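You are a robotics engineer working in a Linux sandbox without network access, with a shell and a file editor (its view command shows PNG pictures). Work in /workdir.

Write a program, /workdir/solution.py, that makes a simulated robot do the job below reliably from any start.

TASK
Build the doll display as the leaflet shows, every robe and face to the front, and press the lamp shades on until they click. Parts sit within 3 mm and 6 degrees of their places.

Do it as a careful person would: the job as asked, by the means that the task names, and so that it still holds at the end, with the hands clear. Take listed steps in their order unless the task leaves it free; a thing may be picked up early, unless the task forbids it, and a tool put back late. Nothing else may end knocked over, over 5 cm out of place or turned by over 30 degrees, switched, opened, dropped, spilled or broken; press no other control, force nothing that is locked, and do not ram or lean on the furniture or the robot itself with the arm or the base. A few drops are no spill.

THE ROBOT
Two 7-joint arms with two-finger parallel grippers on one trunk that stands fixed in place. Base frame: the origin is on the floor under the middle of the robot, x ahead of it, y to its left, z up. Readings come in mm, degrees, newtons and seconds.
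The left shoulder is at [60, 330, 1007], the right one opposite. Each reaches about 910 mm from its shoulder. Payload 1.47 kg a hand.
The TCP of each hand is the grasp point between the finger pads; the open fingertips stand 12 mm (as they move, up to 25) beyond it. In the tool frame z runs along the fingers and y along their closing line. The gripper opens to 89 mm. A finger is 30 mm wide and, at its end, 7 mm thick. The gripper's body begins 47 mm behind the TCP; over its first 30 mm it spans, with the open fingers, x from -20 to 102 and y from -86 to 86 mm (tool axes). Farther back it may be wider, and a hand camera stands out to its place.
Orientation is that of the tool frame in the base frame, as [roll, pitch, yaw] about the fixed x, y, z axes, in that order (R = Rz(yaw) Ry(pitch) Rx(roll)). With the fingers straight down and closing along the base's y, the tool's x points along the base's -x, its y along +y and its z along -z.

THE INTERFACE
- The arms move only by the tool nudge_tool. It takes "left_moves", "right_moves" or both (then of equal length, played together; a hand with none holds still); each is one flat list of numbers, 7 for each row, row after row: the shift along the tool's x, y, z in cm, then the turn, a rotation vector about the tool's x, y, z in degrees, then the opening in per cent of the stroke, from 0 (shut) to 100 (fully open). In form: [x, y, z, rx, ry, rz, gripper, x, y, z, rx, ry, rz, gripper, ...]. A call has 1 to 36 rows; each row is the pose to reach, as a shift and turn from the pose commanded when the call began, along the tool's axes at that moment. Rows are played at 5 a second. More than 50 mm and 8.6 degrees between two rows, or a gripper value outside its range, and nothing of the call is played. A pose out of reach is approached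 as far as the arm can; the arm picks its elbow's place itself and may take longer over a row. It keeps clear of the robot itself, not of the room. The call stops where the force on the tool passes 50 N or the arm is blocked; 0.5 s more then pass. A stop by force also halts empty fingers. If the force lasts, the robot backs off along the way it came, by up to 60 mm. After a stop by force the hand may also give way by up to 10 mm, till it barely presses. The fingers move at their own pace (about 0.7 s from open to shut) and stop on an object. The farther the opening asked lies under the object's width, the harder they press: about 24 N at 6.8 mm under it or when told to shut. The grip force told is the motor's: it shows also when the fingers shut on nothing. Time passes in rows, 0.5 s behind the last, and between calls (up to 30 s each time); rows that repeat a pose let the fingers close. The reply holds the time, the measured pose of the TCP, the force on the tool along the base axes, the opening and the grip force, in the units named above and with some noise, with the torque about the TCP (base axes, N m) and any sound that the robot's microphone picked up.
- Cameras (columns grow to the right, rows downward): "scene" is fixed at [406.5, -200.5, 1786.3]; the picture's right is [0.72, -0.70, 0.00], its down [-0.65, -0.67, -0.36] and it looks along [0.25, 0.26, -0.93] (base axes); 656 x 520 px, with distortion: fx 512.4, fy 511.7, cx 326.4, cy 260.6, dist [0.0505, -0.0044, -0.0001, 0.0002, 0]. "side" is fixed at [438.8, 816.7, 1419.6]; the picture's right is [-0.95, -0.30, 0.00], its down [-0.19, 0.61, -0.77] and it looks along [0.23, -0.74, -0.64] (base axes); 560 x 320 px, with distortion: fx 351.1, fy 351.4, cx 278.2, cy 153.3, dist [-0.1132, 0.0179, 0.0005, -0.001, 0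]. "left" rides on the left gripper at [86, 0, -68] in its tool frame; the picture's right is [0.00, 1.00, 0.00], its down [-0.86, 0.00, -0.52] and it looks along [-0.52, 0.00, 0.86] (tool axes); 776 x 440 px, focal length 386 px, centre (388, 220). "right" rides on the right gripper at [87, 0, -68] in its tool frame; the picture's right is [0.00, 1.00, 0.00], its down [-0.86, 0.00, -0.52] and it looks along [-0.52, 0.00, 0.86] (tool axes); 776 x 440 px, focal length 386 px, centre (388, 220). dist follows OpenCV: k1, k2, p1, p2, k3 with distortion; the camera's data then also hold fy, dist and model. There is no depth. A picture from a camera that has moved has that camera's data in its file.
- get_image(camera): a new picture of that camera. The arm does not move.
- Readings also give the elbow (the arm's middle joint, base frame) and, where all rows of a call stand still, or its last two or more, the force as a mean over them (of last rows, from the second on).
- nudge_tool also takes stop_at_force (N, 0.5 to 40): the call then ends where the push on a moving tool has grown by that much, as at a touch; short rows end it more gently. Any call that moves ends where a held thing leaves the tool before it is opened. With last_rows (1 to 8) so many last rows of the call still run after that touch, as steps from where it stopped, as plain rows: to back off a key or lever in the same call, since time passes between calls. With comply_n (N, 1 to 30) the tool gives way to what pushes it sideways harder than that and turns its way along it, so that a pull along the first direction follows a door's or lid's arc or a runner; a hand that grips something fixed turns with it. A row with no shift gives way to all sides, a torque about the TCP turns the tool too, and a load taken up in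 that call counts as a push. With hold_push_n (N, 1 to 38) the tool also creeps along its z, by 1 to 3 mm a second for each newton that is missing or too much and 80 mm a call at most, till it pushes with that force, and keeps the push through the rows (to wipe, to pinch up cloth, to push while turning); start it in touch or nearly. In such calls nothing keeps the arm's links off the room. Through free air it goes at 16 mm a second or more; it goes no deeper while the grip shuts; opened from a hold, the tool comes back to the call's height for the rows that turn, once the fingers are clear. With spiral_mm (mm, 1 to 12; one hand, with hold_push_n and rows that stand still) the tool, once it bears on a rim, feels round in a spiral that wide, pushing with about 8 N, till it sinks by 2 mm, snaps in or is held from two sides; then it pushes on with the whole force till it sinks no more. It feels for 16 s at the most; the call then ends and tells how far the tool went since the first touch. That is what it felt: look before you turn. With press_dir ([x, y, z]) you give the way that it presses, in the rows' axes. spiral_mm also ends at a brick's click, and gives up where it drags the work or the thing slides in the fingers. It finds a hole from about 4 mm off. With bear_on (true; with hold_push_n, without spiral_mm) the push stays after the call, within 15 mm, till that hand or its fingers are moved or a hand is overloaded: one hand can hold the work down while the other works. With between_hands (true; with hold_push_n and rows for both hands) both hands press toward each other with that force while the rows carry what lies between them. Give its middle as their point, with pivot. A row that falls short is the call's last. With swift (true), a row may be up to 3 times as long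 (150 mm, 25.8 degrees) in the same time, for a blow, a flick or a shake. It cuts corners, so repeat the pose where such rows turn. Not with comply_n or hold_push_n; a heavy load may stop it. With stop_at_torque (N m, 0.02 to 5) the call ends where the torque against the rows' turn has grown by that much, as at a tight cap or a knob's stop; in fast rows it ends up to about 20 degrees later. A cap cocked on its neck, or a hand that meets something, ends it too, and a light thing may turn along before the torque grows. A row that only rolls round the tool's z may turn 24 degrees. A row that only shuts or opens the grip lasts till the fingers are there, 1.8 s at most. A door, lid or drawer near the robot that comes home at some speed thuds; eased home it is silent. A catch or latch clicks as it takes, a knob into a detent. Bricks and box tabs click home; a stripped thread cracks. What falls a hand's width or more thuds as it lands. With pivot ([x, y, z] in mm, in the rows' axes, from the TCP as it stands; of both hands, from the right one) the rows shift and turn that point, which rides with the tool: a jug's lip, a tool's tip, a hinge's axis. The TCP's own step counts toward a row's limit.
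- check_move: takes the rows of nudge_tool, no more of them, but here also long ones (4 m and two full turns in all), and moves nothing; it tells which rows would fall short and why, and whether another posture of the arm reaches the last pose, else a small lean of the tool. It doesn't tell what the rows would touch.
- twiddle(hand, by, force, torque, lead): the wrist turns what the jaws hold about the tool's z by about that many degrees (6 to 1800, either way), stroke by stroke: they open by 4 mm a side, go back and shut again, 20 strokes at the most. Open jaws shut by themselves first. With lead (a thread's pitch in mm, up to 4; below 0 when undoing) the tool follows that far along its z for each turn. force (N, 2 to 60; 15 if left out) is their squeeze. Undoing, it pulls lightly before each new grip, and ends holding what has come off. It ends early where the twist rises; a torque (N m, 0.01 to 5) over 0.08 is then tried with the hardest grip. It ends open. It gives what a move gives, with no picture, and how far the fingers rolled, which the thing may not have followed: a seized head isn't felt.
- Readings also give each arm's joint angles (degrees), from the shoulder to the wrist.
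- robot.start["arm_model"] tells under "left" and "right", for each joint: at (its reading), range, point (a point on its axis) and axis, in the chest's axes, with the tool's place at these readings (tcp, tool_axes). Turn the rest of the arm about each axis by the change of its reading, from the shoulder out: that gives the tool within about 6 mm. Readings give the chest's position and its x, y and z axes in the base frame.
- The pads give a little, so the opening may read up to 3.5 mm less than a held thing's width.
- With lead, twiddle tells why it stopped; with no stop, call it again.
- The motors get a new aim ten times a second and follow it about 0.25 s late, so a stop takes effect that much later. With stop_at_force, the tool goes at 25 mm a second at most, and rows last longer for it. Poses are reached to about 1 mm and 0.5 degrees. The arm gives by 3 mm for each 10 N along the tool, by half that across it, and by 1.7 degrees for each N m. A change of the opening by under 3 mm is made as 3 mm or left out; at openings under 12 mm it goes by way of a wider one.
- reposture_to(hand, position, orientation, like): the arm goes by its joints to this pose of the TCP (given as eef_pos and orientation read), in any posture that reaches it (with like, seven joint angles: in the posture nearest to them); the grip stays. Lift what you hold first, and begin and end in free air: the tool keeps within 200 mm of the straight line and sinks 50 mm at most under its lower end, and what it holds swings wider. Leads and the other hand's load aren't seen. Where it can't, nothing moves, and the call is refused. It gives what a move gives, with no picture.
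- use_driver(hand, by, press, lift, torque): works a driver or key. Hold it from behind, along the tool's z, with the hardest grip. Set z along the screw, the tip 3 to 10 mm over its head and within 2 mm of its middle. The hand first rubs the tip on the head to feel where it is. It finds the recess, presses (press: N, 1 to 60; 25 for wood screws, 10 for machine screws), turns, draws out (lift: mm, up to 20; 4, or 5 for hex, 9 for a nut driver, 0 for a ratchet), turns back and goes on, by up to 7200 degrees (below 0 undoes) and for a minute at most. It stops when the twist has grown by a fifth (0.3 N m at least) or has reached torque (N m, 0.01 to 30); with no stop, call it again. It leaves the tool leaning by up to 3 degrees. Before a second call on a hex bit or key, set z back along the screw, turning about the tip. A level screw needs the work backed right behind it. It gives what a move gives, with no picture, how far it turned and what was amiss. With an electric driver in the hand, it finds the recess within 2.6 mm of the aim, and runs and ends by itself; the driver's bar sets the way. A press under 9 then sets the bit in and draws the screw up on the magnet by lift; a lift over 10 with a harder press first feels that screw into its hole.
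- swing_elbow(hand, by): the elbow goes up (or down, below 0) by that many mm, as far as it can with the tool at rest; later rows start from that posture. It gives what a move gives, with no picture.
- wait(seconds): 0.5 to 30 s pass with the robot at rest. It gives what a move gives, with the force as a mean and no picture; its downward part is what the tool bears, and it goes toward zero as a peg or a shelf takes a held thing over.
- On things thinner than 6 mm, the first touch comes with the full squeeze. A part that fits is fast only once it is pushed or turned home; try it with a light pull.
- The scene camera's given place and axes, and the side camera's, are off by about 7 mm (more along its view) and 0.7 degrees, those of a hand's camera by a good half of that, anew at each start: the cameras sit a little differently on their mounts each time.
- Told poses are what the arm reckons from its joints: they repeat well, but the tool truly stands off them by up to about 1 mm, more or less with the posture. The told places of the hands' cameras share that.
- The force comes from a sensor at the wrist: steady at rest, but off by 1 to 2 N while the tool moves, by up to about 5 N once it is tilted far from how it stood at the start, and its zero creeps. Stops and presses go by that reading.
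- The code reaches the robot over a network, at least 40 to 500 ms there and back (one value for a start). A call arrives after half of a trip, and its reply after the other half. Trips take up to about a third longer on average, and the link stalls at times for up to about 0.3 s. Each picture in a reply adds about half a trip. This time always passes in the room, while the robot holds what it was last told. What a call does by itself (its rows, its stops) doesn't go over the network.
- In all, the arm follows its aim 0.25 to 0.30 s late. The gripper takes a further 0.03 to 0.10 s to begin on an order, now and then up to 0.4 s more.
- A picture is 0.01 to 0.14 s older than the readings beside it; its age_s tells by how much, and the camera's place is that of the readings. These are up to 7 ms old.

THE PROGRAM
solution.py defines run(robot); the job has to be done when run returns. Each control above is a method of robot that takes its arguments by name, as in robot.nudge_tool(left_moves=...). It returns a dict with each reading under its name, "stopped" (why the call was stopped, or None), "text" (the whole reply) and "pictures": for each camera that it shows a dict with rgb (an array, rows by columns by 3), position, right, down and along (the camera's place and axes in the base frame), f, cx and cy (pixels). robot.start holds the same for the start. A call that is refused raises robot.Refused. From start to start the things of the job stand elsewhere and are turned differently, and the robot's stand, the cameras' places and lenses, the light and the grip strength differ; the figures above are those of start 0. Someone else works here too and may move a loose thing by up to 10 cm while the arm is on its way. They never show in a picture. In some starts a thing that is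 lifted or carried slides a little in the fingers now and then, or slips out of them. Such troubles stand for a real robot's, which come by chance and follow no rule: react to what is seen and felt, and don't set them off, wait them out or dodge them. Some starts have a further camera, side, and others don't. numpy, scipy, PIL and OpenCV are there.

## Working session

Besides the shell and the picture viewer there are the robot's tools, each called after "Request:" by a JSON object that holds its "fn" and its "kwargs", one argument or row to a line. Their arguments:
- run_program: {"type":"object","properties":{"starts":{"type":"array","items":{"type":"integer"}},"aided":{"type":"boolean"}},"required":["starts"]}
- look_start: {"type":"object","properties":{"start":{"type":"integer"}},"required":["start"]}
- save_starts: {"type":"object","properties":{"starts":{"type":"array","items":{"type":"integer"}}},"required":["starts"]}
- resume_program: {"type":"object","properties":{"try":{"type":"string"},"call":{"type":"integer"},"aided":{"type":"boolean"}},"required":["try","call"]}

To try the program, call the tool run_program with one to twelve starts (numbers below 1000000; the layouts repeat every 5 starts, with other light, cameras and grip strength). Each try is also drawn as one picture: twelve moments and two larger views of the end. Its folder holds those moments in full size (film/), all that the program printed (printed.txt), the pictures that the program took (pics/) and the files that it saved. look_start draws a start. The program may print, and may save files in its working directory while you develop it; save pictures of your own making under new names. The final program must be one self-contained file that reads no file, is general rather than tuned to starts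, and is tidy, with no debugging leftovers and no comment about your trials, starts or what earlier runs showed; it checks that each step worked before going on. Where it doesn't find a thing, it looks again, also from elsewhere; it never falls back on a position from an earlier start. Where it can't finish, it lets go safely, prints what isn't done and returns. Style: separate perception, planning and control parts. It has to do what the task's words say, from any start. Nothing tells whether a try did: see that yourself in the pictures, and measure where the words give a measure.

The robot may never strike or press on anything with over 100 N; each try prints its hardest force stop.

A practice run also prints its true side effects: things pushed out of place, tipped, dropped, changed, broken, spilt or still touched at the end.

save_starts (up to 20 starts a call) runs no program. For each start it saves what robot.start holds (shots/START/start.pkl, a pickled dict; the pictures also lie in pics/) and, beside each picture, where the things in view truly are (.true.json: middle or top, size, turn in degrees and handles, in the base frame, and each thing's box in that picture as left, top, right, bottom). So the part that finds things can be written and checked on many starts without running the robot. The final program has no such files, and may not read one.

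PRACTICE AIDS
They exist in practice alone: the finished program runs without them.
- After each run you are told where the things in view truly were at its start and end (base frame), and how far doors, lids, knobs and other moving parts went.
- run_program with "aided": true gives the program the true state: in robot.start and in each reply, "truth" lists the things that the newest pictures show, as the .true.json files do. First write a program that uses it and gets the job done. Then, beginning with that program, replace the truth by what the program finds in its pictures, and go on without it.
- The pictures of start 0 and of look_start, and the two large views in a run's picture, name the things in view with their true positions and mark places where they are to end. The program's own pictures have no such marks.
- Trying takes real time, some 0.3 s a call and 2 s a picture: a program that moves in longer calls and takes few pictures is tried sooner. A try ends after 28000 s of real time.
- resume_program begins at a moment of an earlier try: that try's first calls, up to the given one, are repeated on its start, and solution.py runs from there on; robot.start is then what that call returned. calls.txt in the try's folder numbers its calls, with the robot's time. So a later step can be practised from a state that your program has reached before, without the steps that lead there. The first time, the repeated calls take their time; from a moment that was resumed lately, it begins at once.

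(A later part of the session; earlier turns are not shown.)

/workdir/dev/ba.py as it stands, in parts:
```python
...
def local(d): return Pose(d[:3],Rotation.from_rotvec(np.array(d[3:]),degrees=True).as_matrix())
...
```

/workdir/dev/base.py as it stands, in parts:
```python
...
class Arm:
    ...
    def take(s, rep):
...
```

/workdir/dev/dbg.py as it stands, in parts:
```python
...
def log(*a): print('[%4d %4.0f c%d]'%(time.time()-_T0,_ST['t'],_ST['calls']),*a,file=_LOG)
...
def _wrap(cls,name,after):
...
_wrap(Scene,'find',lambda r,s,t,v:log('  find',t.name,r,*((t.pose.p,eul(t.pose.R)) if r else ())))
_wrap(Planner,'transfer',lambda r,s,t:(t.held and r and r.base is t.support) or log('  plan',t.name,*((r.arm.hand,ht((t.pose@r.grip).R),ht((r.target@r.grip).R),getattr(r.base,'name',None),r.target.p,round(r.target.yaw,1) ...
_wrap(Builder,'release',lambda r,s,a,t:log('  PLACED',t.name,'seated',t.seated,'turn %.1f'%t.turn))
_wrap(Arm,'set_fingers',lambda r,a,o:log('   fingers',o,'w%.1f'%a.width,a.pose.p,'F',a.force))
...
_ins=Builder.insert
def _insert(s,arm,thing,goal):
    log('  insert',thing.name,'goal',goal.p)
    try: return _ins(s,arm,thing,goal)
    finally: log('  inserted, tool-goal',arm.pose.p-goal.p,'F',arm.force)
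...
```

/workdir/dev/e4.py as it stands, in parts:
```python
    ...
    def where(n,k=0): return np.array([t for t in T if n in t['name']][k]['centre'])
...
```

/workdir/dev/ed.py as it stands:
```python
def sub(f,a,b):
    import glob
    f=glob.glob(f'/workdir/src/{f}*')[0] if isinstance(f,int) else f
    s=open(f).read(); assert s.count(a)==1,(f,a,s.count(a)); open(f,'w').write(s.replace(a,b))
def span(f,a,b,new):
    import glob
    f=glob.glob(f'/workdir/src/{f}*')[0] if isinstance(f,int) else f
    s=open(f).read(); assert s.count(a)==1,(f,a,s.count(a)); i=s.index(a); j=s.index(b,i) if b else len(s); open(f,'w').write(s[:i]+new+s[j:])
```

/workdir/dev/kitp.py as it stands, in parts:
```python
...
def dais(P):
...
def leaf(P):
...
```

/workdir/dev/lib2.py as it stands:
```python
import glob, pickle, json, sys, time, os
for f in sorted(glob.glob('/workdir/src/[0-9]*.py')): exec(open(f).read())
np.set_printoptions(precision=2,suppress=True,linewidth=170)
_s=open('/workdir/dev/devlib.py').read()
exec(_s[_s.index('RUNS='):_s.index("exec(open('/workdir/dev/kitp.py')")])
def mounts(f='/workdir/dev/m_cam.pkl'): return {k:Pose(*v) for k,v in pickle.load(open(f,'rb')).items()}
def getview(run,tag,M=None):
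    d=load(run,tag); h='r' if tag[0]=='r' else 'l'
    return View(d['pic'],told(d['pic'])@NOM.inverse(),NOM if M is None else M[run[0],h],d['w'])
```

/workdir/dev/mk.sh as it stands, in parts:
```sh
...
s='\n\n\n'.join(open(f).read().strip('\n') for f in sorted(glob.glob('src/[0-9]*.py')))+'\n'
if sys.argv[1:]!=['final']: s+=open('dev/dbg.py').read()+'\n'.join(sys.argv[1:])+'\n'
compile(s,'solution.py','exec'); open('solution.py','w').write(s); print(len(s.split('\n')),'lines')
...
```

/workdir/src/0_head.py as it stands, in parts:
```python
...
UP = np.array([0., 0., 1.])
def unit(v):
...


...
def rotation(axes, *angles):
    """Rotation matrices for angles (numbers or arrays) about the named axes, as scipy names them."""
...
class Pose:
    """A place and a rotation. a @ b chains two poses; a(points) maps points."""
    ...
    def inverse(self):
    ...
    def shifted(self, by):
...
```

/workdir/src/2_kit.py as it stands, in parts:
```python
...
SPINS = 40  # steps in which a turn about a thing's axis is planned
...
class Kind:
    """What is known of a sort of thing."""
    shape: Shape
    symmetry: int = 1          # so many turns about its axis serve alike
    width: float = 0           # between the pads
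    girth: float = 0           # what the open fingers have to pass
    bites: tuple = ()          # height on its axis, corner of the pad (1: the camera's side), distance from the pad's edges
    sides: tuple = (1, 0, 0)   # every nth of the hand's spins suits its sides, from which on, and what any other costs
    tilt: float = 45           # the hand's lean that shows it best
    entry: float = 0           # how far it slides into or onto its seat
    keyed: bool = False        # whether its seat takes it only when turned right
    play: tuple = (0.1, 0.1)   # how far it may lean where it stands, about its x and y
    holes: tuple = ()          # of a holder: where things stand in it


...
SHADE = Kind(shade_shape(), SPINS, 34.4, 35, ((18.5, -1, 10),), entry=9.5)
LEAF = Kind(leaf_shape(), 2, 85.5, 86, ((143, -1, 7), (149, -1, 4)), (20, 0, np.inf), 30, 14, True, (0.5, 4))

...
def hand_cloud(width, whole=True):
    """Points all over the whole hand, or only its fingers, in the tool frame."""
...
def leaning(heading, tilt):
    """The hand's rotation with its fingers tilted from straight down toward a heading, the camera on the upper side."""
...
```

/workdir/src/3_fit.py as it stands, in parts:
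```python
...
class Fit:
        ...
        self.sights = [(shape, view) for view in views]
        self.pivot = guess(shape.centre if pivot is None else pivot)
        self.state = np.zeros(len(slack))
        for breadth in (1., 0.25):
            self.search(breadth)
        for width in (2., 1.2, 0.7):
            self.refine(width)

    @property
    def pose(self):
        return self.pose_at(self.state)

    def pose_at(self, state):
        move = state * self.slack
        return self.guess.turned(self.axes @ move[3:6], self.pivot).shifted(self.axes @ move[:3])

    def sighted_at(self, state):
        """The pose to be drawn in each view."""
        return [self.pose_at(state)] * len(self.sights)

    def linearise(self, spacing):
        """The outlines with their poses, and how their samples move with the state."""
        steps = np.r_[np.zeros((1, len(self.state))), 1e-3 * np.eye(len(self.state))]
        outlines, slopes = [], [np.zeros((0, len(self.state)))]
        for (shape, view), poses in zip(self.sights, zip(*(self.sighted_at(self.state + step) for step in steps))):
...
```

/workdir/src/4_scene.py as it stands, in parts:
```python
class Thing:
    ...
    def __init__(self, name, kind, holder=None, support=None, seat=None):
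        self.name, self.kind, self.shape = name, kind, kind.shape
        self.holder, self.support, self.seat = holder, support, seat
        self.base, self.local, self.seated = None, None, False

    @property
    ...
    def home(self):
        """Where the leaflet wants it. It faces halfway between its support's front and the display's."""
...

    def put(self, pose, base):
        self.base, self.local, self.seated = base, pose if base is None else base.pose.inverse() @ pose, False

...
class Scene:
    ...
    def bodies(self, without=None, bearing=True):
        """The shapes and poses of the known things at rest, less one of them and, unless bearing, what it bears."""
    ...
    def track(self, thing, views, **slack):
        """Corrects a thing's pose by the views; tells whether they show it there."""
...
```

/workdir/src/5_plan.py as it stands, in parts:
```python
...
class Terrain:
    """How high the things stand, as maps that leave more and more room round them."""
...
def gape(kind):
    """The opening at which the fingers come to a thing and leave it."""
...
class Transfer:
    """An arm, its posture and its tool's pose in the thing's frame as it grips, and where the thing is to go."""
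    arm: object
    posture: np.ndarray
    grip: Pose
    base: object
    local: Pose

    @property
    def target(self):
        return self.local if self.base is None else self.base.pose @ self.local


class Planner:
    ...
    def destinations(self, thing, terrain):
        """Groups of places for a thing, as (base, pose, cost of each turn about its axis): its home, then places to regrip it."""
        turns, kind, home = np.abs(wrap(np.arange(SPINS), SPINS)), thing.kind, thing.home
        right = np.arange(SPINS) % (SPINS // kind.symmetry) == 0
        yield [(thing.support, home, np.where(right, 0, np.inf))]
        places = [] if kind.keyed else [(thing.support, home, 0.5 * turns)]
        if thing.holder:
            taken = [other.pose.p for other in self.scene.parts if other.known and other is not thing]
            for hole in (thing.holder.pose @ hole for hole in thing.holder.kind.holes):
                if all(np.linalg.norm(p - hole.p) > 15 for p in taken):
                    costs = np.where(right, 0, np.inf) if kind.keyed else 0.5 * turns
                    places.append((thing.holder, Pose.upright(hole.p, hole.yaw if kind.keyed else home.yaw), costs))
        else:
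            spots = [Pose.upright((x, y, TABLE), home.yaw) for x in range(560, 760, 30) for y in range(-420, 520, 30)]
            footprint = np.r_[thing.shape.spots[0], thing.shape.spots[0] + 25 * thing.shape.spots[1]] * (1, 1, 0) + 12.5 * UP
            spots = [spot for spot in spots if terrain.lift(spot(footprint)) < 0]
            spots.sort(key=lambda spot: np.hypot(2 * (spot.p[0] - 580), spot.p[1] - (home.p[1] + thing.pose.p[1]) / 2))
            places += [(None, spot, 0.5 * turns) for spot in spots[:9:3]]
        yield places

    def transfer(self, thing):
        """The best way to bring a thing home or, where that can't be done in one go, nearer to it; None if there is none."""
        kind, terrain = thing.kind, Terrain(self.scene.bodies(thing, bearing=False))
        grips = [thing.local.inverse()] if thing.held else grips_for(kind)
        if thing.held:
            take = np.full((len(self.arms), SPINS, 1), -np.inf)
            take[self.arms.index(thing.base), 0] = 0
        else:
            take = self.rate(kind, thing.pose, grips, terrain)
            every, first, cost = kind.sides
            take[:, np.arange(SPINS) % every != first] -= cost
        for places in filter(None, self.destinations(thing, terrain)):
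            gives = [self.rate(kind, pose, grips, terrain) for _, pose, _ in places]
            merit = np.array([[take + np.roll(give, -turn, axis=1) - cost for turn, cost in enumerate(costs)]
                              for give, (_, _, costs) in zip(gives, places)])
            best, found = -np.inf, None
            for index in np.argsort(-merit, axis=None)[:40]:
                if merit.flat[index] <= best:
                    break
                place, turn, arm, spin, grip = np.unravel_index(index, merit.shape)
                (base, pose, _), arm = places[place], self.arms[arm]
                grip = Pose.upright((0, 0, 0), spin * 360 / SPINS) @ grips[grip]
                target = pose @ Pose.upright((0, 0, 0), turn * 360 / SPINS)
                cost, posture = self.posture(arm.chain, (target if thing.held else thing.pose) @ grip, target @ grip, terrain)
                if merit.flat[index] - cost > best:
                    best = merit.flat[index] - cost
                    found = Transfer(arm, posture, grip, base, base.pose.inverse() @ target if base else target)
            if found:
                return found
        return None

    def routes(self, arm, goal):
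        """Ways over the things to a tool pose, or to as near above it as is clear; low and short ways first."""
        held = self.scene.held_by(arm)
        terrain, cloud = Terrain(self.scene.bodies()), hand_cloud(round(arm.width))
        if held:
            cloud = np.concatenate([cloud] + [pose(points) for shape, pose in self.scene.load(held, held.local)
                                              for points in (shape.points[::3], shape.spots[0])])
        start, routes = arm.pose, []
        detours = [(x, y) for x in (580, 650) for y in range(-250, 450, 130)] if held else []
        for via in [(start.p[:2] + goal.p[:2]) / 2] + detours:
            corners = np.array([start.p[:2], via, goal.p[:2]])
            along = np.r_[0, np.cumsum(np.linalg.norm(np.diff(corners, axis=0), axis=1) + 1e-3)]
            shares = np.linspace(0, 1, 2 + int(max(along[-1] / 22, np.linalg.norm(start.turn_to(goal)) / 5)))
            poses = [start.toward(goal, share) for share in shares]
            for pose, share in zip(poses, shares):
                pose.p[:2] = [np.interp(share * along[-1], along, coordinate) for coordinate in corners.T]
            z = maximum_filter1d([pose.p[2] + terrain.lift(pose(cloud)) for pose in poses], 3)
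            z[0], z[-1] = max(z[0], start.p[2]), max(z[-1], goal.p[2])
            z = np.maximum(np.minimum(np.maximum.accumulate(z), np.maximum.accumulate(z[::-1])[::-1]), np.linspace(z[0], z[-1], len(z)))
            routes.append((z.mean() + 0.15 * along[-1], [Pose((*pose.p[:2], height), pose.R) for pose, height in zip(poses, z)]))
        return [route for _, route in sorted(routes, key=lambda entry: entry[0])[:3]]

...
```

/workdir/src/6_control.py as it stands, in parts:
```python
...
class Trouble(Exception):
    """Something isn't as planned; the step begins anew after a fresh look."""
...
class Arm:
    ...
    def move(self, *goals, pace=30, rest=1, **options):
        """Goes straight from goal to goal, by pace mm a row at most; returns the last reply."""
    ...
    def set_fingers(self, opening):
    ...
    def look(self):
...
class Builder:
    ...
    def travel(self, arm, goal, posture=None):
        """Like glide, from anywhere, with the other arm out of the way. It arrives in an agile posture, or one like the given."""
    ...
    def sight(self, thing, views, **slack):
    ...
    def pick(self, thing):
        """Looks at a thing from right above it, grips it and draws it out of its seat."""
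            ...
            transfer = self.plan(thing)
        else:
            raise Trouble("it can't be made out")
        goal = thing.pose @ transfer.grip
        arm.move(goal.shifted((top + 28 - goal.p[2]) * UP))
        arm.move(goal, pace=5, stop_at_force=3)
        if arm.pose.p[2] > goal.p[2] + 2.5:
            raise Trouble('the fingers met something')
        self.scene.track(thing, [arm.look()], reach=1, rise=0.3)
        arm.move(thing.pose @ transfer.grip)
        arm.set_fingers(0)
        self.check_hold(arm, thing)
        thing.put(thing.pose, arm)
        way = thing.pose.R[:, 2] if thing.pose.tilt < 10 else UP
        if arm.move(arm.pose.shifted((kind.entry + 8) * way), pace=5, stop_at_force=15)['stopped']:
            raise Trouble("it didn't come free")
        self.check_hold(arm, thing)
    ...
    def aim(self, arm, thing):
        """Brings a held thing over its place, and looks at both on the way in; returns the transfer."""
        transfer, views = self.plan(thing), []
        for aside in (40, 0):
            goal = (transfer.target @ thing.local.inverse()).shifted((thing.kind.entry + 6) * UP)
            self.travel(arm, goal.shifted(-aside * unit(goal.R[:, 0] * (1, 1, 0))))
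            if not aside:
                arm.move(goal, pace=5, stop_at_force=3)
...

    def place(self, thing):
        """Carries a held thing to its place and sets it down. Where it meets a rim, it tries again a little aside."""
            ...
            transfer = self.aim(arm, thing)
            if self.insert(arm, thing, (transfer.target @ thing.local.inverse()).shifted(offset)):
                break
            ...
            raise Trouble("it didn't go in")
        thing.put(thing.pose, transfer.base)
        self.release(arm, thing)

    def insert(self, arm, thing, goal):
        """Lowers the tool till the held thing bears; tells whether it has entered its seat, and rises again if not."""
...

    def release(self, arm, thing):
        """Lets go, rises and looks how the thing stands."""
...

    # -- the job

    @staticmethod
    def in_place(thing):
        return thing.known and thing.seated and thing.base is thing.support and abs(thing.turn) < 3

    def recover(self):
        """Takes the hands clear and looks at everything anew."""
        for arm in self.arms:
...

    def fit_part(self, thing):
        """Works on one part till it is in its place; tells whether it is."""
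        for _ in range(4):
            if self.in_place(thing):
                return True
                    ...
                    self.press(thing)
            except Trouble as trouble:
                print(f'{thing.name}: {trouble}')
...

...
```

```bash
cd /workdir && python3 - <<'E'
exec(open('dev/ed.py').read())
sub(2,"((143, -1, 7), (149, -1, 4))","((143, -1, 7), (147, -1, 5), (149, -1, 4))")
sub(2,"    bites: tuple = ()          # height on its axis,","    bites: tuple = ()          # best first: height on its axis,")
sub(4,"        self.base, self.local, self.seated = None, None, False\n","        self.base, self.local, self.seated, self.clicked = None, None, False, False\n")
sub(4,'''    def put(self, pose, base):''','''    @property
    def entered(self):
        """Whether it sticks in its seat, all the way or not."""
        if not self.known or self.base is not self.support:
            return False
        off = self.local.p - self.seat
        return np.hypot(*off[:2]) < 3 and off[2] < self.kind.entry - 3 and self.pose.tilt < 10

    def put(self, pose, base):''')
sub(5,'''    """An arm, its posture and its tool's pose in the thing's frame as it grips, and where the thing is to go."""''','''    """An arm, its posture and its tool's pose in the thing's frame as it grips; where the thing is let go, and how far it then sinks."""''')
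sub(5,"    local: Pose\n","    local: Pose\n    sink: float\n")
sub(5,'''"""Groups of places for a thing, as (base, pose, cost of each turn about its axis): its home, then places to regrip it."""''',
 '''"""Groups of places for a thing, as (base, pose, cost of each turn about its axis): its home, then places to regrip it.

        Between two leaves there is no room for the fingers. So a leaf may go half way in, leaning forward, and sink the rest.
        """''')
sub(5,'''        places = [] if kind.keyed''','''        if kind is LEAF:
            yield [(thing.support, home @ Pose((0.3, 0, 7), rotation('xyz', 0, -lean, 0)), np.where(right, lean, np.inf)) for lean in (3, 4, 5)]
        places = [] if kind.keyed''')
sub(5,'''            take[:, np.arange(SPINS) % every != first] -= cost
''','''            take[:, np.arange(SPINS) % every != first] -= cost
            take -= 2.5 * np.repeat(np.arange(len(kind.bites)), len(grips) // len(kind.bites))
''')
sub(5,"found = Transfer(arm, posture, grip, base, base.pose.inverse() @ target if base else target)",
 '''sink = target.p[2] - thing.home.p[2] if base is thing.support else 0
                    found = Transfer(arm, posture, grip, base, base.pose.inverse() @ target if base else target, sink)''')
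sub(5,'''    def routes(self, arm, goal):''','''    def touch(self, point):
        """An arm, its posture and the tool's pose at which the lower corner of the shut fingers lies at a point."""
        terrain, tips, R = Terrain(self.scene.bodies()), hand_cloud(0, False), leaning(self.scene.dais.pose.yaw, 45)
        tool = Pose(point - R @ (tips[np.argmin(tips @ R[2])] * (1, 0, 1)), R)
        options = [(arm, *self.posture(arm.chain, tool.shifted(30 * UP), tool, terrain)) for arm in self.arms]
        arm, _, posture = min(options, key=lambda option: option[1] + np.linalg.norm(option[0].pose.p - point) / 100)
        return arm, posture, tool

    def routes(self, arm, goal):''')
sub(6,"(transfer.target @ thing.local.inverse()).shifted((thing.kind.entry + 6) * UP)","(transfer.target @ thing.local.inverse()).shifted((thing.kind.entry - transfer.sink + 6) * UP)")
sub(6,"(transfer.target @ thing.local.inverse()).shifted(offset)):","(transfer.target @ thing.local.inverse()).shifted(offset), transfer.sink):")
sub(6,'''        thing.put(thing.pose, transfer.base)
        self.release(arm, thing)
''','''        thing.put(thing.pose, transfer.base)
        arm.set_fingers(gape(thing.kind))
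        self.withdraw(arm, thing, rise=1 + transfer.sink)
''')
span(6,'    def insert(self','    # -- the job','''    def insert(self, arm, thing, goal, sink):
        """Lowers the tool till the held thing bears or may sink; tells whether it has entered its seat, and rises again if not."""
        entry = thing.kind.entry - sink
        arm.move(Pose((*goal.p[:2], arm.commanded.p[2]), goal.R), goal.shifted((entry + 4) * UP), pace=3)
        arm.move(goal.shifted(-12 * UP) if sink < 1 else goal, pace=1.2, stop_at_force=6)
        if arm.pose.p[2] < goal.p[2] + entry - 4:
            return True
        arm.move(arm.pose.shifted(8 * UP), pace=4)
        return False

    def withdraw(self, arm, thing, rise=1):
        """Rises and looks how a thing stands."""
        top = thing.pose(thing.shape.points)[:, 2].max()
        arm.move(Pose((*arm.commanded.p[:2], top + 35), arm.commanded.R), pace=10)
        self.sight(thing, [arm.look()], rise=rise, play=np.maximum(thing.kind.play, 3))

    def point_at(self, thing):
        """Brings a hand over a thing, looks at it and shuts the fingers; returns the arm and its pose at the thing's top."""
        arm, posture, tool = self.planner.touch(thing.pose(thing.shape.height * UP))
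        arm.opening = gape(thing.kind)
        self.travel(arm, tool.shifted(25 * UP), posture)
        before = thing.pose(thing.shape.height * UP)
        self.sight(thing, [arm.look()], play=np.maximum(thing.kind.play, 3))
        arm.set_fingers(0)
        return arm, tool.shifted(thing.pose(thing.shape.height * UP) - before)

    def press(self, thing, force):
        """Pushes a part home from above. Under load the tool yields forward, so it is aimed a little back."""
        arm, touch = self.point_at(thing)
        arm.move(touch.shifted(5 * UP), pace=10)
        arm.move(touch.shifted(-8 * UP), pace=1.2, stop_at_force=2)
        way = -UP - 0.18 * unit(touch.R[:, 0] * (1, 1, 0))
        thing.clicked |= 'snap' in arm.move(arm.pose.shifted(1.5 * force * way), pace=1.2, stop_at_force=force)['text']
        arm.move(touch.shifted(20 * UP), pace=5)
        arm.set_fingers(gape(thing.kind))
        self.withdraw(arm, thing, rise=3)

    def straighten(self, leaf):
        """Pushes the top of a leaning leaf back over its foot."""
        arm, touch = self.point_at(leaf)
        overhang = leaf.shape.height * leaf.pose.R[:, 2] * (1, 1, 0)
        outward = unit((overhang @ leaf.pose.R[:, 0]) * leaf.pose.R[:, 0] * (1, 1, 0))
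        upright = touch.shifted(10 * outward - overhang - 6 * UP)
        beside = touch.shifted(15 * outward - 6 * UP)
        arm.move(beside.shifted(25 * UP), pace=10)
        arm.move(beside, upright, pace=2, stop_at_force=3)
        arm.move(arm.pose.shifted(30 * UP), pace=5)
        leaf.put(Pose.upright(leaf.pose.p, leaf.pose.yaw), leaf.base)
        arm.set_fingers(gape(leaf.kind))
        self.withdraw(arm, leaf, rise=1 + 6 * (not leaf.seated))

''')
span(6,'    @staticmethod\n    def in_place','    def recover(','''    @staticmethod
    def in_place(thing):
        fast = thing.clicked or thing.kind is not SHADE
        return thing.entered and thing.seated and fast and abs(thing.turn) < 3 and thing.pose.tilt < 1.3

''')
span(6,'        for _ in range(4):\n            if self.in_place','            except Trouble as','''        for attempt in range(7):
            if self.in_place(thing):
                return True
            try:
                if not thing.known:
                    raise Trouble("it wasn't seen")
                if thing.entered and thing.kind is SHADE:
                    self.press(thing, min(19 + 2 * attempt, 27))
                elif thing.entered and thing.kind is LEAF and thing.pose.tilt > 1.3:
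                    self.straighten(thing)
                elif thing.entered and not thing.seated:
                    self.press(thing, 6)
                else:
                    if not thing.held:
                        self.pick(thing)
                    self.place(thing)
''')
sub(6,'self.scene.track(thing, [arm.look()], reach=1, rise=0.3)','self.sight(thing, [arm.look()], reach=1.5, rise=0.3)')
sub('dev/dbg.py',"_wrap(Builder,'release',lambda r,s,a,t:log(","_wrap(Builder,'withdraw',lambda r,s,a,t,**k:log(")
sub('dev/dbg.py',"def _insert(s,arm,thing,goal):","def _insert(s,arm,thing,goal,sink):")
sub('dev/dbg.py',"return _ins(s,arm,thing,goal)","return _ins(s,arm,thing,goal,sink)")
sub('dev/dbg.py',"(t.held and r and r.base is t.support) or","(t.held and r and r.base is t.support and not r.sink>1) or")
E
cat dev/u2.py | head -30; OMP_NUM_THREADS=1 timeout 550 python3 dev/u2.py 01234 2>&1 | grep -i "leaf\|none" | cut -c1-150
```

```text
exec(open('/workdir/dev/lib2.py').read())
PO=pickle.load(open('/workdir/dev/poses.pkl','rb'))
NM={'dais':'dais','rack':'rack','head block':'hblock','stem block':'sblock','step':'step','blue body':'blue','purple body':'purple','hatted head':'hat','crowned head':'crown','right stem':'stem0','left stem':'stem1','left shade':'shade0','right shade':'shade1','right leaf':'leaf2','left leaf':'leaf0','middle leaf':'leaf1','pink body':'pink','yellow body':'yellow','green body':'green','left bare head':'bare0','middle bare head':'bare1','right bare head':'bare2','green tree':'gtree','pink tree':'ptree'}
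class A:
    def __init__(s,st,h): s.hand=h; s.chain=Chain(st,h)
def ht(R): return round(np.degrees(np.arctan2(R[0,1],-R[1,1]))),round(np.degrees(np.arcsin(R[2,0])))
def world(run):
    st=pickle.load(open(f'/workdir/shots/{run}/start.pkl','rb')); sc=Scene(); arms=[A(st,h) for h in('left','right')]
    for n,t in sc.things.items(): t.put(Pose(*PO[run,NM[n]][2:]),t.holder)
    return sc,arms,Planner(sc,arms)
if __name__=='__main__':
  for run in sys.argv[1]:
    sc,arms,pl=world(run)
    for t in sc.parts:
      for k in range(3):
        t0=time.time(); tr=pl.transfer(t); dt=time.time()-t0
        if tr is None: print(run,t.name,'NONE'); t.put(t.home,t.support); break
        T=Terrain(sc.bodies(t)); cl=np.r_[hand_cloud(gape(t.kind)),hand_cloud(t.kind.width,False)]
        a,b=t.pose@tr.grip,tr.target@tr.grip
        print(run,t.name.ljust(17),tr.arm.hand[0],ht(a.R),ht(b.R),'room',T.room(a(cl)),T.room(b(cl)),'stretch',round(tr.arm.chain.stretch(a.p,a.R)),round(tr.arm.chain.stretch(b.p,b.R)),'ag %d'%tr.arm.chain.agility(tr.posture),(lambda q:None if q is None else int(tr.arm.chain.agility(q)))(tr.arm.chain.follow(tr.posture,b)),'z%.0f'%tr.grip.p[2],tr.base and tr.base.name,'%.1fs'%dt)
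        t.put(tr.target,tr.base)
        if tr.base is t.support and abs(t.turn)<2: break
0 right leaf        l (-92, 32) (-2, 35) room 5 5 stretch 602 617 ag 67 63 z152 dais 0.4s
0 left leaf         l (88, 27) (-2, 30) room 5 5 stretch 600 570 ag 68 89 z152 dais 0.4s
0 middle leaf       l (88, 32) (-2, 40) room 5 3 stretch 608 555 ag 63 81 z162 dais 0.7s
1 right leaf        l (-86, 42) (2, 45) room 5 5 stretch 572 619 ag 81 63 z153 dais 0.4s
1 left leaf         l (-86, 33) (2, 30) room 5 5 stretch 585 580 ag 76 86 z152 dais 0.3s
1 middle leaf       l (-86, 38) (2, 40) room 5 3 stretch 580 576 ag 78 91 z162 dais 0.6s
2 right leaf        l (-91, 42) (-1, 45) room 5 5 stretch 601 609 ag 67 72 z153 dais 0.4s
2 left leaf         l (89, 27) (-1, 30) room 5 5 stretch 602 587 ag 67 82 z152 dais 0.3s
2 middle leaf       l (89, 32) (-1, 40) room 5 3 stretch 613 573 ag 59 82 z162 dais 0.6s
3 right leaf        l (77, 43) (-2, 40) room 5 5 stretch 606 616 ag 64 65 z152 dais 0.4s
3 left leaf         l (77, 32) (-2, 35) room 5 5 stretch 606 566 ag 64 89 z152 dais 0.3s
3 middle leaf       l (77, 32) (-2, 40) room 5 3 stretch 606 568 ag 64 83 z162 dais 0.5s
4 right leaf        l (-88, 42) (5, 45) room 5 5 stretch 598 619 ag 69 63 z153 dais 0.4s
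4 left leaf         l (92, 27) (5, 30) room 5 5 stretch 603 576 ag 66 86 z152 dais 0.3s
4 middle leaf       l (-89, 33) (5, 34) room 5 2 stretch 607 594 ag 63 78 z162 dais 0.6s
```

```bash
cd /workdir && wc -l src/* && cat dev/mk.sh && ls runs | tail -5
```

```text
   77 src/0_head.py
  133 src/1_solids.py
  214 src/2_kit.py
  342 src/3_fit.py
  182 src/4_scene.py
  280 src/5_plan.py
  357 src/6_control.py
 1585 total
#!/bin/bash
# mk.sh [extra python lines] -> dev build ; mk.sh final -> clean build
cd /workdir; python3 - "$@" <<'P'
import sys,glob
s='\n\n\n'.join(open(f).read().strip('\n') for f in sorted(glob.glob('src/[0-9]*.py')))+'\n'
if sys.argv[1:]!=['final']: s+=open('dev/dbg.py').read()+'\n'.join(sys.argv[1:])+'\n'
compile(s,'solution.py','exec'); open('solution.py','w').write(s); print(len(s.split('\n')),'lines')
P
018_start1
019_start1
020_start1
021_start1
022_start1
```

```bash
cd /workdir && cat src/6_control.py
```

```text
# ------------------------------------------------------------------------------------------------ control

class Trouble(Exception):
    """Something isn't as planned; the step begins anew after a fresh look."""


def told_camera(picture):
    return Pose(picture['position'], Rotation.from_matrix(np.c_[picture['right'], picture['down'], picture['along']]).as_matrix())


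class Arm:
    """One arm with its gripper and its camera."""

    def __init__(self, robot, hand):
        self.robot, self.hand, self.side = robot, hand, 1 if hand == 'left' else -1
        self.chain, self.opening = Chain(robot.start, hand), OPEN
        self.note(robot.start)
        self.mount = self.pose.inverse() @ told_camera(robot.start['pictures'][hand])
        self.parking = Pose((450, 400 * self.side, 1080), leaning(0, 20))

    def note(self, reply, aim=None):
        """Takes in the readings. The joints move in steps, so the commanded pose is reckoned mainly from the last aim."""
        self.pose = Pose(reply[f'{self.hand}_eef_pos'], rotation('xyz', *reply[f'{self.hand}_orientation']))
        self.width, self.force = reply[f'{self.hand}_width'], np.array(reply[f'{self.hand}_contact_force'])
        self.joints = np.radians(reply[f'{self.hand}_joint angles'])
        reached = aim and not reply['stopped'] and np.linalg.norm(aim.p - self.pose.p) < 2.5 and np.linalg.norm(aim.turn_to(self.pose)) < 1
        self.commanded = aim.toward(self.pose, 0.3) if reached else self.pose
        return reply

    def rows(self, poses):
        steps = [self.commanded.inverse() @ pose for pose in poses]
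        rows = [[*step.p / 10, *Pose().turn_to(step), 100 * self.opening / OPEN] for step in steps]
        return {f'{self.hand}_moves': np.ravel(rows).tolist()}

    def can_follow(self, poses):
        poses = poses[::-1][::1 + len(poses) // 30][::-1]
        return 'every row is in reach' in self.robot.check_move(**self.rows(poses))['text']

    def move(self, *goals, pace=30, rest=1, **options):
        """Goes straight from goal to goal, by pace mm a row at most; returns the last reply."""
        poses = [self.commanded]
        for goal in goals:
            last = poses[-1]
            count = int(max(np.linalg.norm(goal.p - last.p) / pace, np.linalg.norm(last.turn_to(goal)) / 6)) + 1
            poses += [last.toward(goal, (k + 1) / count) for k in range(count)]
        poses = poses[1:] + poses[-1:] * rest
        for first in range(0, len(poses), 36):
            some = poses[first:first + 36]
            reply = self.note(self.robot.nudge_tool(**self.rows(some), **options), some[-1])
            if reply['stopped']:
                break
        return reply

    def set_fingers(self, opening):
        self.opening = opening
        self.move(rest=3)

    def swing_to(self, goal, q):
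        """Goes to a pose by the joints, into a posture like q; tells whether it could."""
        try:
            orientation = Rotation.from_matrix(goal.R).as_euler('xyz', degrees=True)
            self.note(self.robot.reposture_to(hand=self.hand, position=goal.p.tolist(), orientation=orientation.tolist(),
                                              like=np.degrees(q).tolist()), goal)
        except self.robot.Refused:
            return False
        return True

    def aimed(self, target, distance, heading, tilt):
        """The tool pose from which the camera looks at a point."""
        camera = Pose(R=leaning(heading, tilt)) @ self.mount
        return Pose(target - distance * camera.R[:, 2] - camera.p, leaning(heading, tilt))

    def look(self):
        return View(self.robot.get_image(camera=self.hand)['pictures'][self.hand], self.pose, self.mount, self.width)


class Builder:
    """Carries out the leaflet's steps and checks each of them."""
    # Where a hand's camera looks to see its half of the table: x, y, distance, heading and tilt for the left hand.
    STATIONS = [(590, 400, 400, 0, 31), (760, 380, 400, 10, 45), (620, 280, 390, -10, 52), (560, 150, 400, -15, 31),
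                (720, 40, 360, -65, 35), (740, 100, 380, 5, 55)]
    PROBES = np.r_[np.zeros((2, 3)), ring(1.2, 0, count=4)[:-1], ring(2.2, 0, count=6)[:-1]]

    def __init__(self, robot):
        self.arms, self.scene = [Arm(robot, hand) for hand in ('left', 'right')], Scene()
        self.planner = Planner(self.scene, self.arms)

    # -- moving about

    def glide(self, arm, goal):
        """Takes the tool over the things to a pose, or to as near above it as is clear; tells whether it found a way."""
        if np.linalg.norm(goal.p - arm.pose.p) < 3 and np.linalg.norm(arm.pose.turn_to(goal)) < 2:
            return True
        route = next(filter(arm.can_follow, self.planner.routes(arm, goal)), None)
        if route and arm.move(*route)['stopped']:
            raise Trouble('the hand was stopped on its way')
        return bool(route)

    def swing(self, arm, goal, posture):
        """Rises clear of everything and goes by the joints to above a pose, ready to come down in a posture."""
        chain, aloft = arm.chain, self.planner.aloft
        if arm.pose.p[2] < CRUISE - 10 and not any(self.glide(arm, aloft(arm, arm.pose, spare)) for spare in (15, 80, 160)):
            return
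        goal = aloft(arm, goal)
        posture = next((q for q in (chain.follow(posture, goal), chain.solve(goal)) if q is not None), chain.SEED)
        for share in (0.5, 0.3, 0.3):
            if arm.swing_to(goal, posture):
                break
            between = arm.joints + share * (posture - arm.joints)
            arm.swing_to(aloft(arm, chain.forward(between)[0]), between)

    def park(self, arm):
        if np.linalg.norm(arm.pose.p - arm.parking.p) > 20 or np.linalg.norm(arm.pose.turn_to(arm.parking)) > 10:
            self.swing(arm, arm.parking, None)
            if np.linalg.norm(arm.pose.p - arm.parking.p) > 20:
                self.glide(arm, arm.parking)

    def travel(self, arm, goal, posture=None):
        """Like glide, from anywhere, with the other arm out of the way. It arrives in an agile posture, or one like the given."""
        self.park(self.arms[1 - self.arms.index(arm)])
        chain = arm.chain
        arrival, wanted = chain.follow(arm.joints, goal), chain.follow(posture, goal)
        if wanted is None:
            wanted = chain.solve(goal)
        suits = arrival is not None and (wanted is None or np.abs(arrival - wanted).max() < 0.25
                                         or (posture is None and chain.agility(arrival) > 0.5 * chain.agility(wanted)))
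        if not (suits and self.glide(arm, goal)):
            self.swing(arm, goal, wanted)
            if not self.glide(arm, goal):
                raise Trouble('the hand found no way')

    # -- looking round

    def tour(self, arm):
        """Pictures from all of a hand's stations."""
        if not self.scene.held_by(arm):
            arm.opening = OPEN
        views = []
        for x, y, distance, heading, tilt in self.STATIONS:
            station = arm.aimed(np.array([x, y * arm.side, TABLE]), distance, heading * arm.side, tilt)
            self.travel(arm, station, arm.chain.solve(station))
            arm.move()
            views.append(arm.look())
        return views

    def calibrate(self, arm):
        """Finds out how the camera sits on the hand; returns the pictures taken for it."""
        views = self.tour(arm)
        hand_view, dais = fingers_view(views), self.scene.dais
        arm.mount = hand_view.camera
        if self.scene.find(dais, [view.remounted(arm.mount) for view in views]):
            near = self.scene.best_views(dais.shape, dais.pose, [view.remounted(arm.mount) for view in views], 6)
            arm.mount = MountFit(hand_view, dais.shape, dais.pose, near).mount
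        return [view.remounted(arm.mount) for view in views]

    def survey(self, views):
        """Brings the scene up to date with pictures of the whole table."""
        for thing in self.scene.things.values():
            if not thing.held:
                self.scene.find(thing, views)

    # -- handling

    def sight(self, thing, views, **slack):
        if not self.scene.track(thing, views, **slack):
            self.scene.respin(thing, views)
            if not self.scene.track(thing, views, **slack):
                raise Trouble(f"the {thing.name} isn't where it was")

    def check_hold(self, arm, thing):
        if abs(arm.width - thing.kind.width) > 4:
            thing.put(thing.pose, None)
            raise Trouble("it isn't in the fingers")

    def plan(self, thing):
        transfer = self.planner.transfer(thing)
        if transfer is None:
            raise Trouble('no grip suits it')
        return transfer

    def pick(self, thing):
        """Looks at a thing from right above it, grips it and draws it out of its seat."""
        kind, transfer = thing.kind, self.plan(thing)
        for _ in range(3):
            arm, before = transfer.arm, thing.pose
            top = before(thing.shape.points)[:, 2].max()
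            goal = before @ transfer.grip
            arm.opening = gape(kind)
            self.travel(arm, Pose((*goal.p[:2], top + 35), goal.R), transfer.posture)
            views = [arm.look()]
            self.scene.respin(thing, views)
            self.sight(thing, views)
            if np.linalg.norm(thing.pose.p - before.p) < 4 and (kind.symmetry == SPINS or np.linalg.norm(before.turn_to(thing.pose)) < 8):
                break
            transfer = self.plan(thing)
        else:
            raise Trouble("it can't be made out")
        goal = thing.pose @ transfer.grip
        arm.move(goal.shifted((top + 28 - goal.p[2]) * UP))
        arm.move(goal, pace=5, stop_at_force=3)
        if arm.pose.p[2] > goal.p[2] + 2.5:
            raise Trouble('the fingers met something')
        self.sight(thing, [arm.look()], reach=1.5, rise=0.3)
        arm.move(thing.pose @ transfer.grip)
        arm.set_fingers(0)
        self.check_hold(arm, thing)
        thing.put(thing.pose, arm)
        way = thing.pose.R[:, 2] if thing.pose.tilt < 10 else UP
        if arm.move(arm.pose.shifted((kind.entry + 8) * way), pace=5, stop_at_force=15)['stopped']:
            raise Trouble("it didn't come free")
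        self.check_hold(arm, thing)

    def sight_held(self, arm, thing):
        view = arm.look()
        self.check_hold(arm, thing)
        if not self.scene.track_held(thing, view):
            self.scene.respin(thing, [view])
            if not self.scene.track_held(thing, view):
                raise Trouble("it can't be made out in the fingers")
        view.riders += self.scene.load(thing, thing.pose)
        return view

    def aim(self, arm, thing):
        """Brings a held thing over its place, and looks at both on the way in; returns the transfer."""
        transfer, views = self.plan(thing), []
        for aside in (40, 0):
            goal = (transfer.target @ thing.local.inverse()).shifted((thing.kind.entry - transfer.sink + 6) * UP)
            self.travel(arm, goal.shifted(-aside * unit(goal.R[:, 0] * (1, 1, 0))))
            if not aside:
                arm.move(goal, pace=5, stop_at_force=3)
            views.append(self.sight_held(arm, thing))
            if transfer.base:
                self.sight(transfer.base, views)
            transfer = self.plan(thing)
        return transfer

    def place(self, thing):
        """Carries a held thing to its place and sets it down. Where it meets a rim, it tries again a little aside."""
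        arm = thing.base
        self.sight_held(arm, thing)
        for offset in self.PROBES:
            transfer = self.aim(arm, thing)
            if self.insert(arm, thing, (transfer.target @ thing.local.inverse()).shifted(offset), transfer.sink):
                break
        else:
            raise Trouble("it didn't go in")
        thing.put(thing.pose, transfer.base)
        arm.set_fingers(gape(thing.kind))
        self.withdraw(arm, thing, rise=1 + transfer.sink)

    def insert(self, arm, thing, goal, sink):
        """Lowers the tool till the held thing bears or may sink; tells whether it has entered its seat, and rises again if not."""
        entry = thing.kind.entry - sink
        arm.move(Pose((*goal.p[:2], arm.commanded.p[2]), goal.R), goal.shifted((entry + 4) * UP), pace=3)
        arm.move(goal.shifted(-12 * UP) if sink < 1 else goal, pace=1.2, stop_at_force=6)
        if arm.pose.p[2] < goal.p[2] + entry - 4:
            return True
        arm.move(arm.pose.shifted(8 * UP), pace=4)
        return False

    def withdraw(self, arm, thing, rise=1):
        """Rises and looks how a thing stands."""
        top = thing.pose(thing.shape.points)[:, 2].max()
        arm.move(Pose((*arm.commanded.p[:2], top + 35), arm.commanded.R), pace=10)
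        self.sight(thing, [arm.look()], rise=rise, play=np.maximum(thing.kind.play, 3))

    def point_at(self, thing):
        """Brings a hand over a thing, looks at it and shuts the fingers; returns the arm and its pose at the thing's top."""
        arm, posture, tool = self.planner.touch(thing.pose(thing.shape.height * UP))
        arm.opening = gape(thing.kind)
        self.travel(arm, tool.shifted(25 * UP), posture)
        before = thing.pose(thing.shape.height * UP)
        self.sight(thing, [arm.look()], play=np.maximum(thing.kind.play, 3))
        arm.set_fingers(0)
        return arm, tool.shifted(thing.pose(thing.shape.height * UP) - before)

    def press(self, thing, force):
        """Pushes a part home from above. Under load the tool yields forward, so it is aimed a little back."""
        arm, touch = self.point_at(thing)
        arm.move(touch.shifted(5 * UP), pace=10)
        arm.move(touch.shifted(-8 * UP), pace=1.2, stop_at_force=2)
        way = -UP - 0.18 * unit(touch.R[:, 0] * (1, 1, 0))
        thing.clicked |= 'snap' in arm.move(arm.pose.shifted(1.5 * force * way), pace=1.2, stop_at_force=force)['text']
        arm.move(touch.shifted(20 * UP), pace=5)
        arm.set_fingers(gape(thing.kind))
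        self.withdraw(arm, thing, rise=3)

    def straighten(self, leaf):
        """Pushes the top of a leaning leaf back over its foot."""
        arm, touch = self.point_at(leaf)
        overhang = leaf.shape.height * leaf.pose.R[:, 2] * (1, 1, 0)
        outward = unit((overhang @ leaf.pose.R[:, 0]) * leaf.pose.R[:, 0] * (1, 1, 0))
        upright = touch.shifted(10 * outward - overhang - 6 * UP)
        beside = touch.shifted(15 * outward - 6 * UP)
        arm.move(beside.shifted(25 * UP), pace=10)
        arm.move(beside, upright, pace=2, stop_at_force=3)
        arm.move(arm.pose.shifted(30 * UP), pace=5)
        leaf.put(Pose.upright(leaf.pose.p, leaf.pose.yaw), leaf.base)
        arm.set_fingers(gape(leaf.kind))
        self.withdraw(arm, leaf, rise=1 + 6 * (not leaf.seated))

    # -- the job

    @staticmethod
    def in_place(thing):
        fast = thing.clicked or thing.kind is not SHADE
        return thing.entered and thing.seated and fast and abs(thing.turn) < 3 and thing.pose.tilt < 1.3

    def recover(self):
        """Takes the hands clear and looks at everything anew."""
        for arm in self.arms:
            held = self.scene.held_by(arm)
            if held and abs(arm.width - held.kind.width) > 4:
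                held.put(held.pose, None)
            if not self.scene.held_by(arm) and arm.opening == 0:
                arm.set_fingers(min(OPEN, arm.width + 10))
        self.survey([view for arm in self.arms for view in self.tour(arm)])

    def fit_part(self, thing):
        """Works on one part till it is in its place; tells whether it is."""
        for attempt in range(7):
            if self.in_place(thing):
                return True
            try:
                if not thing.known:
                    raise Trouble("it wasn't seen")
                if thing.entered and thing.kind is SHADE:
                    self.press(thing, min(19 + 2 * attempt, 27))
                elif thing.entered and thing.kind is LEAF and thing.pose.tilt > 1.3:
                    self.straighten(thing)
                elif thing.entered and not thing.seated:
                    self.press(thing, 6)
                else:
                    if not thing.held:
                        self.pick(thing)
                    self.place(thing)
            except Trouble as trouble:
                print(f'{thing.name}: {trouble}')
                self.recover()
        return self.in_place(thing)

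    def begin(self):
        self.survey([view for arm in self.arms for view in self.calibrate(arm)])

    def build(self):
        self.begin()
        for thing in self.scene.parts:
            if not self.fit_part(thing):
                print(f'Not done: {thing.name}')
                if thing.held:
                    break
        for arm in self.arms:
            self.park(arm)


def run(robot):
    Builder(robot).build()
```

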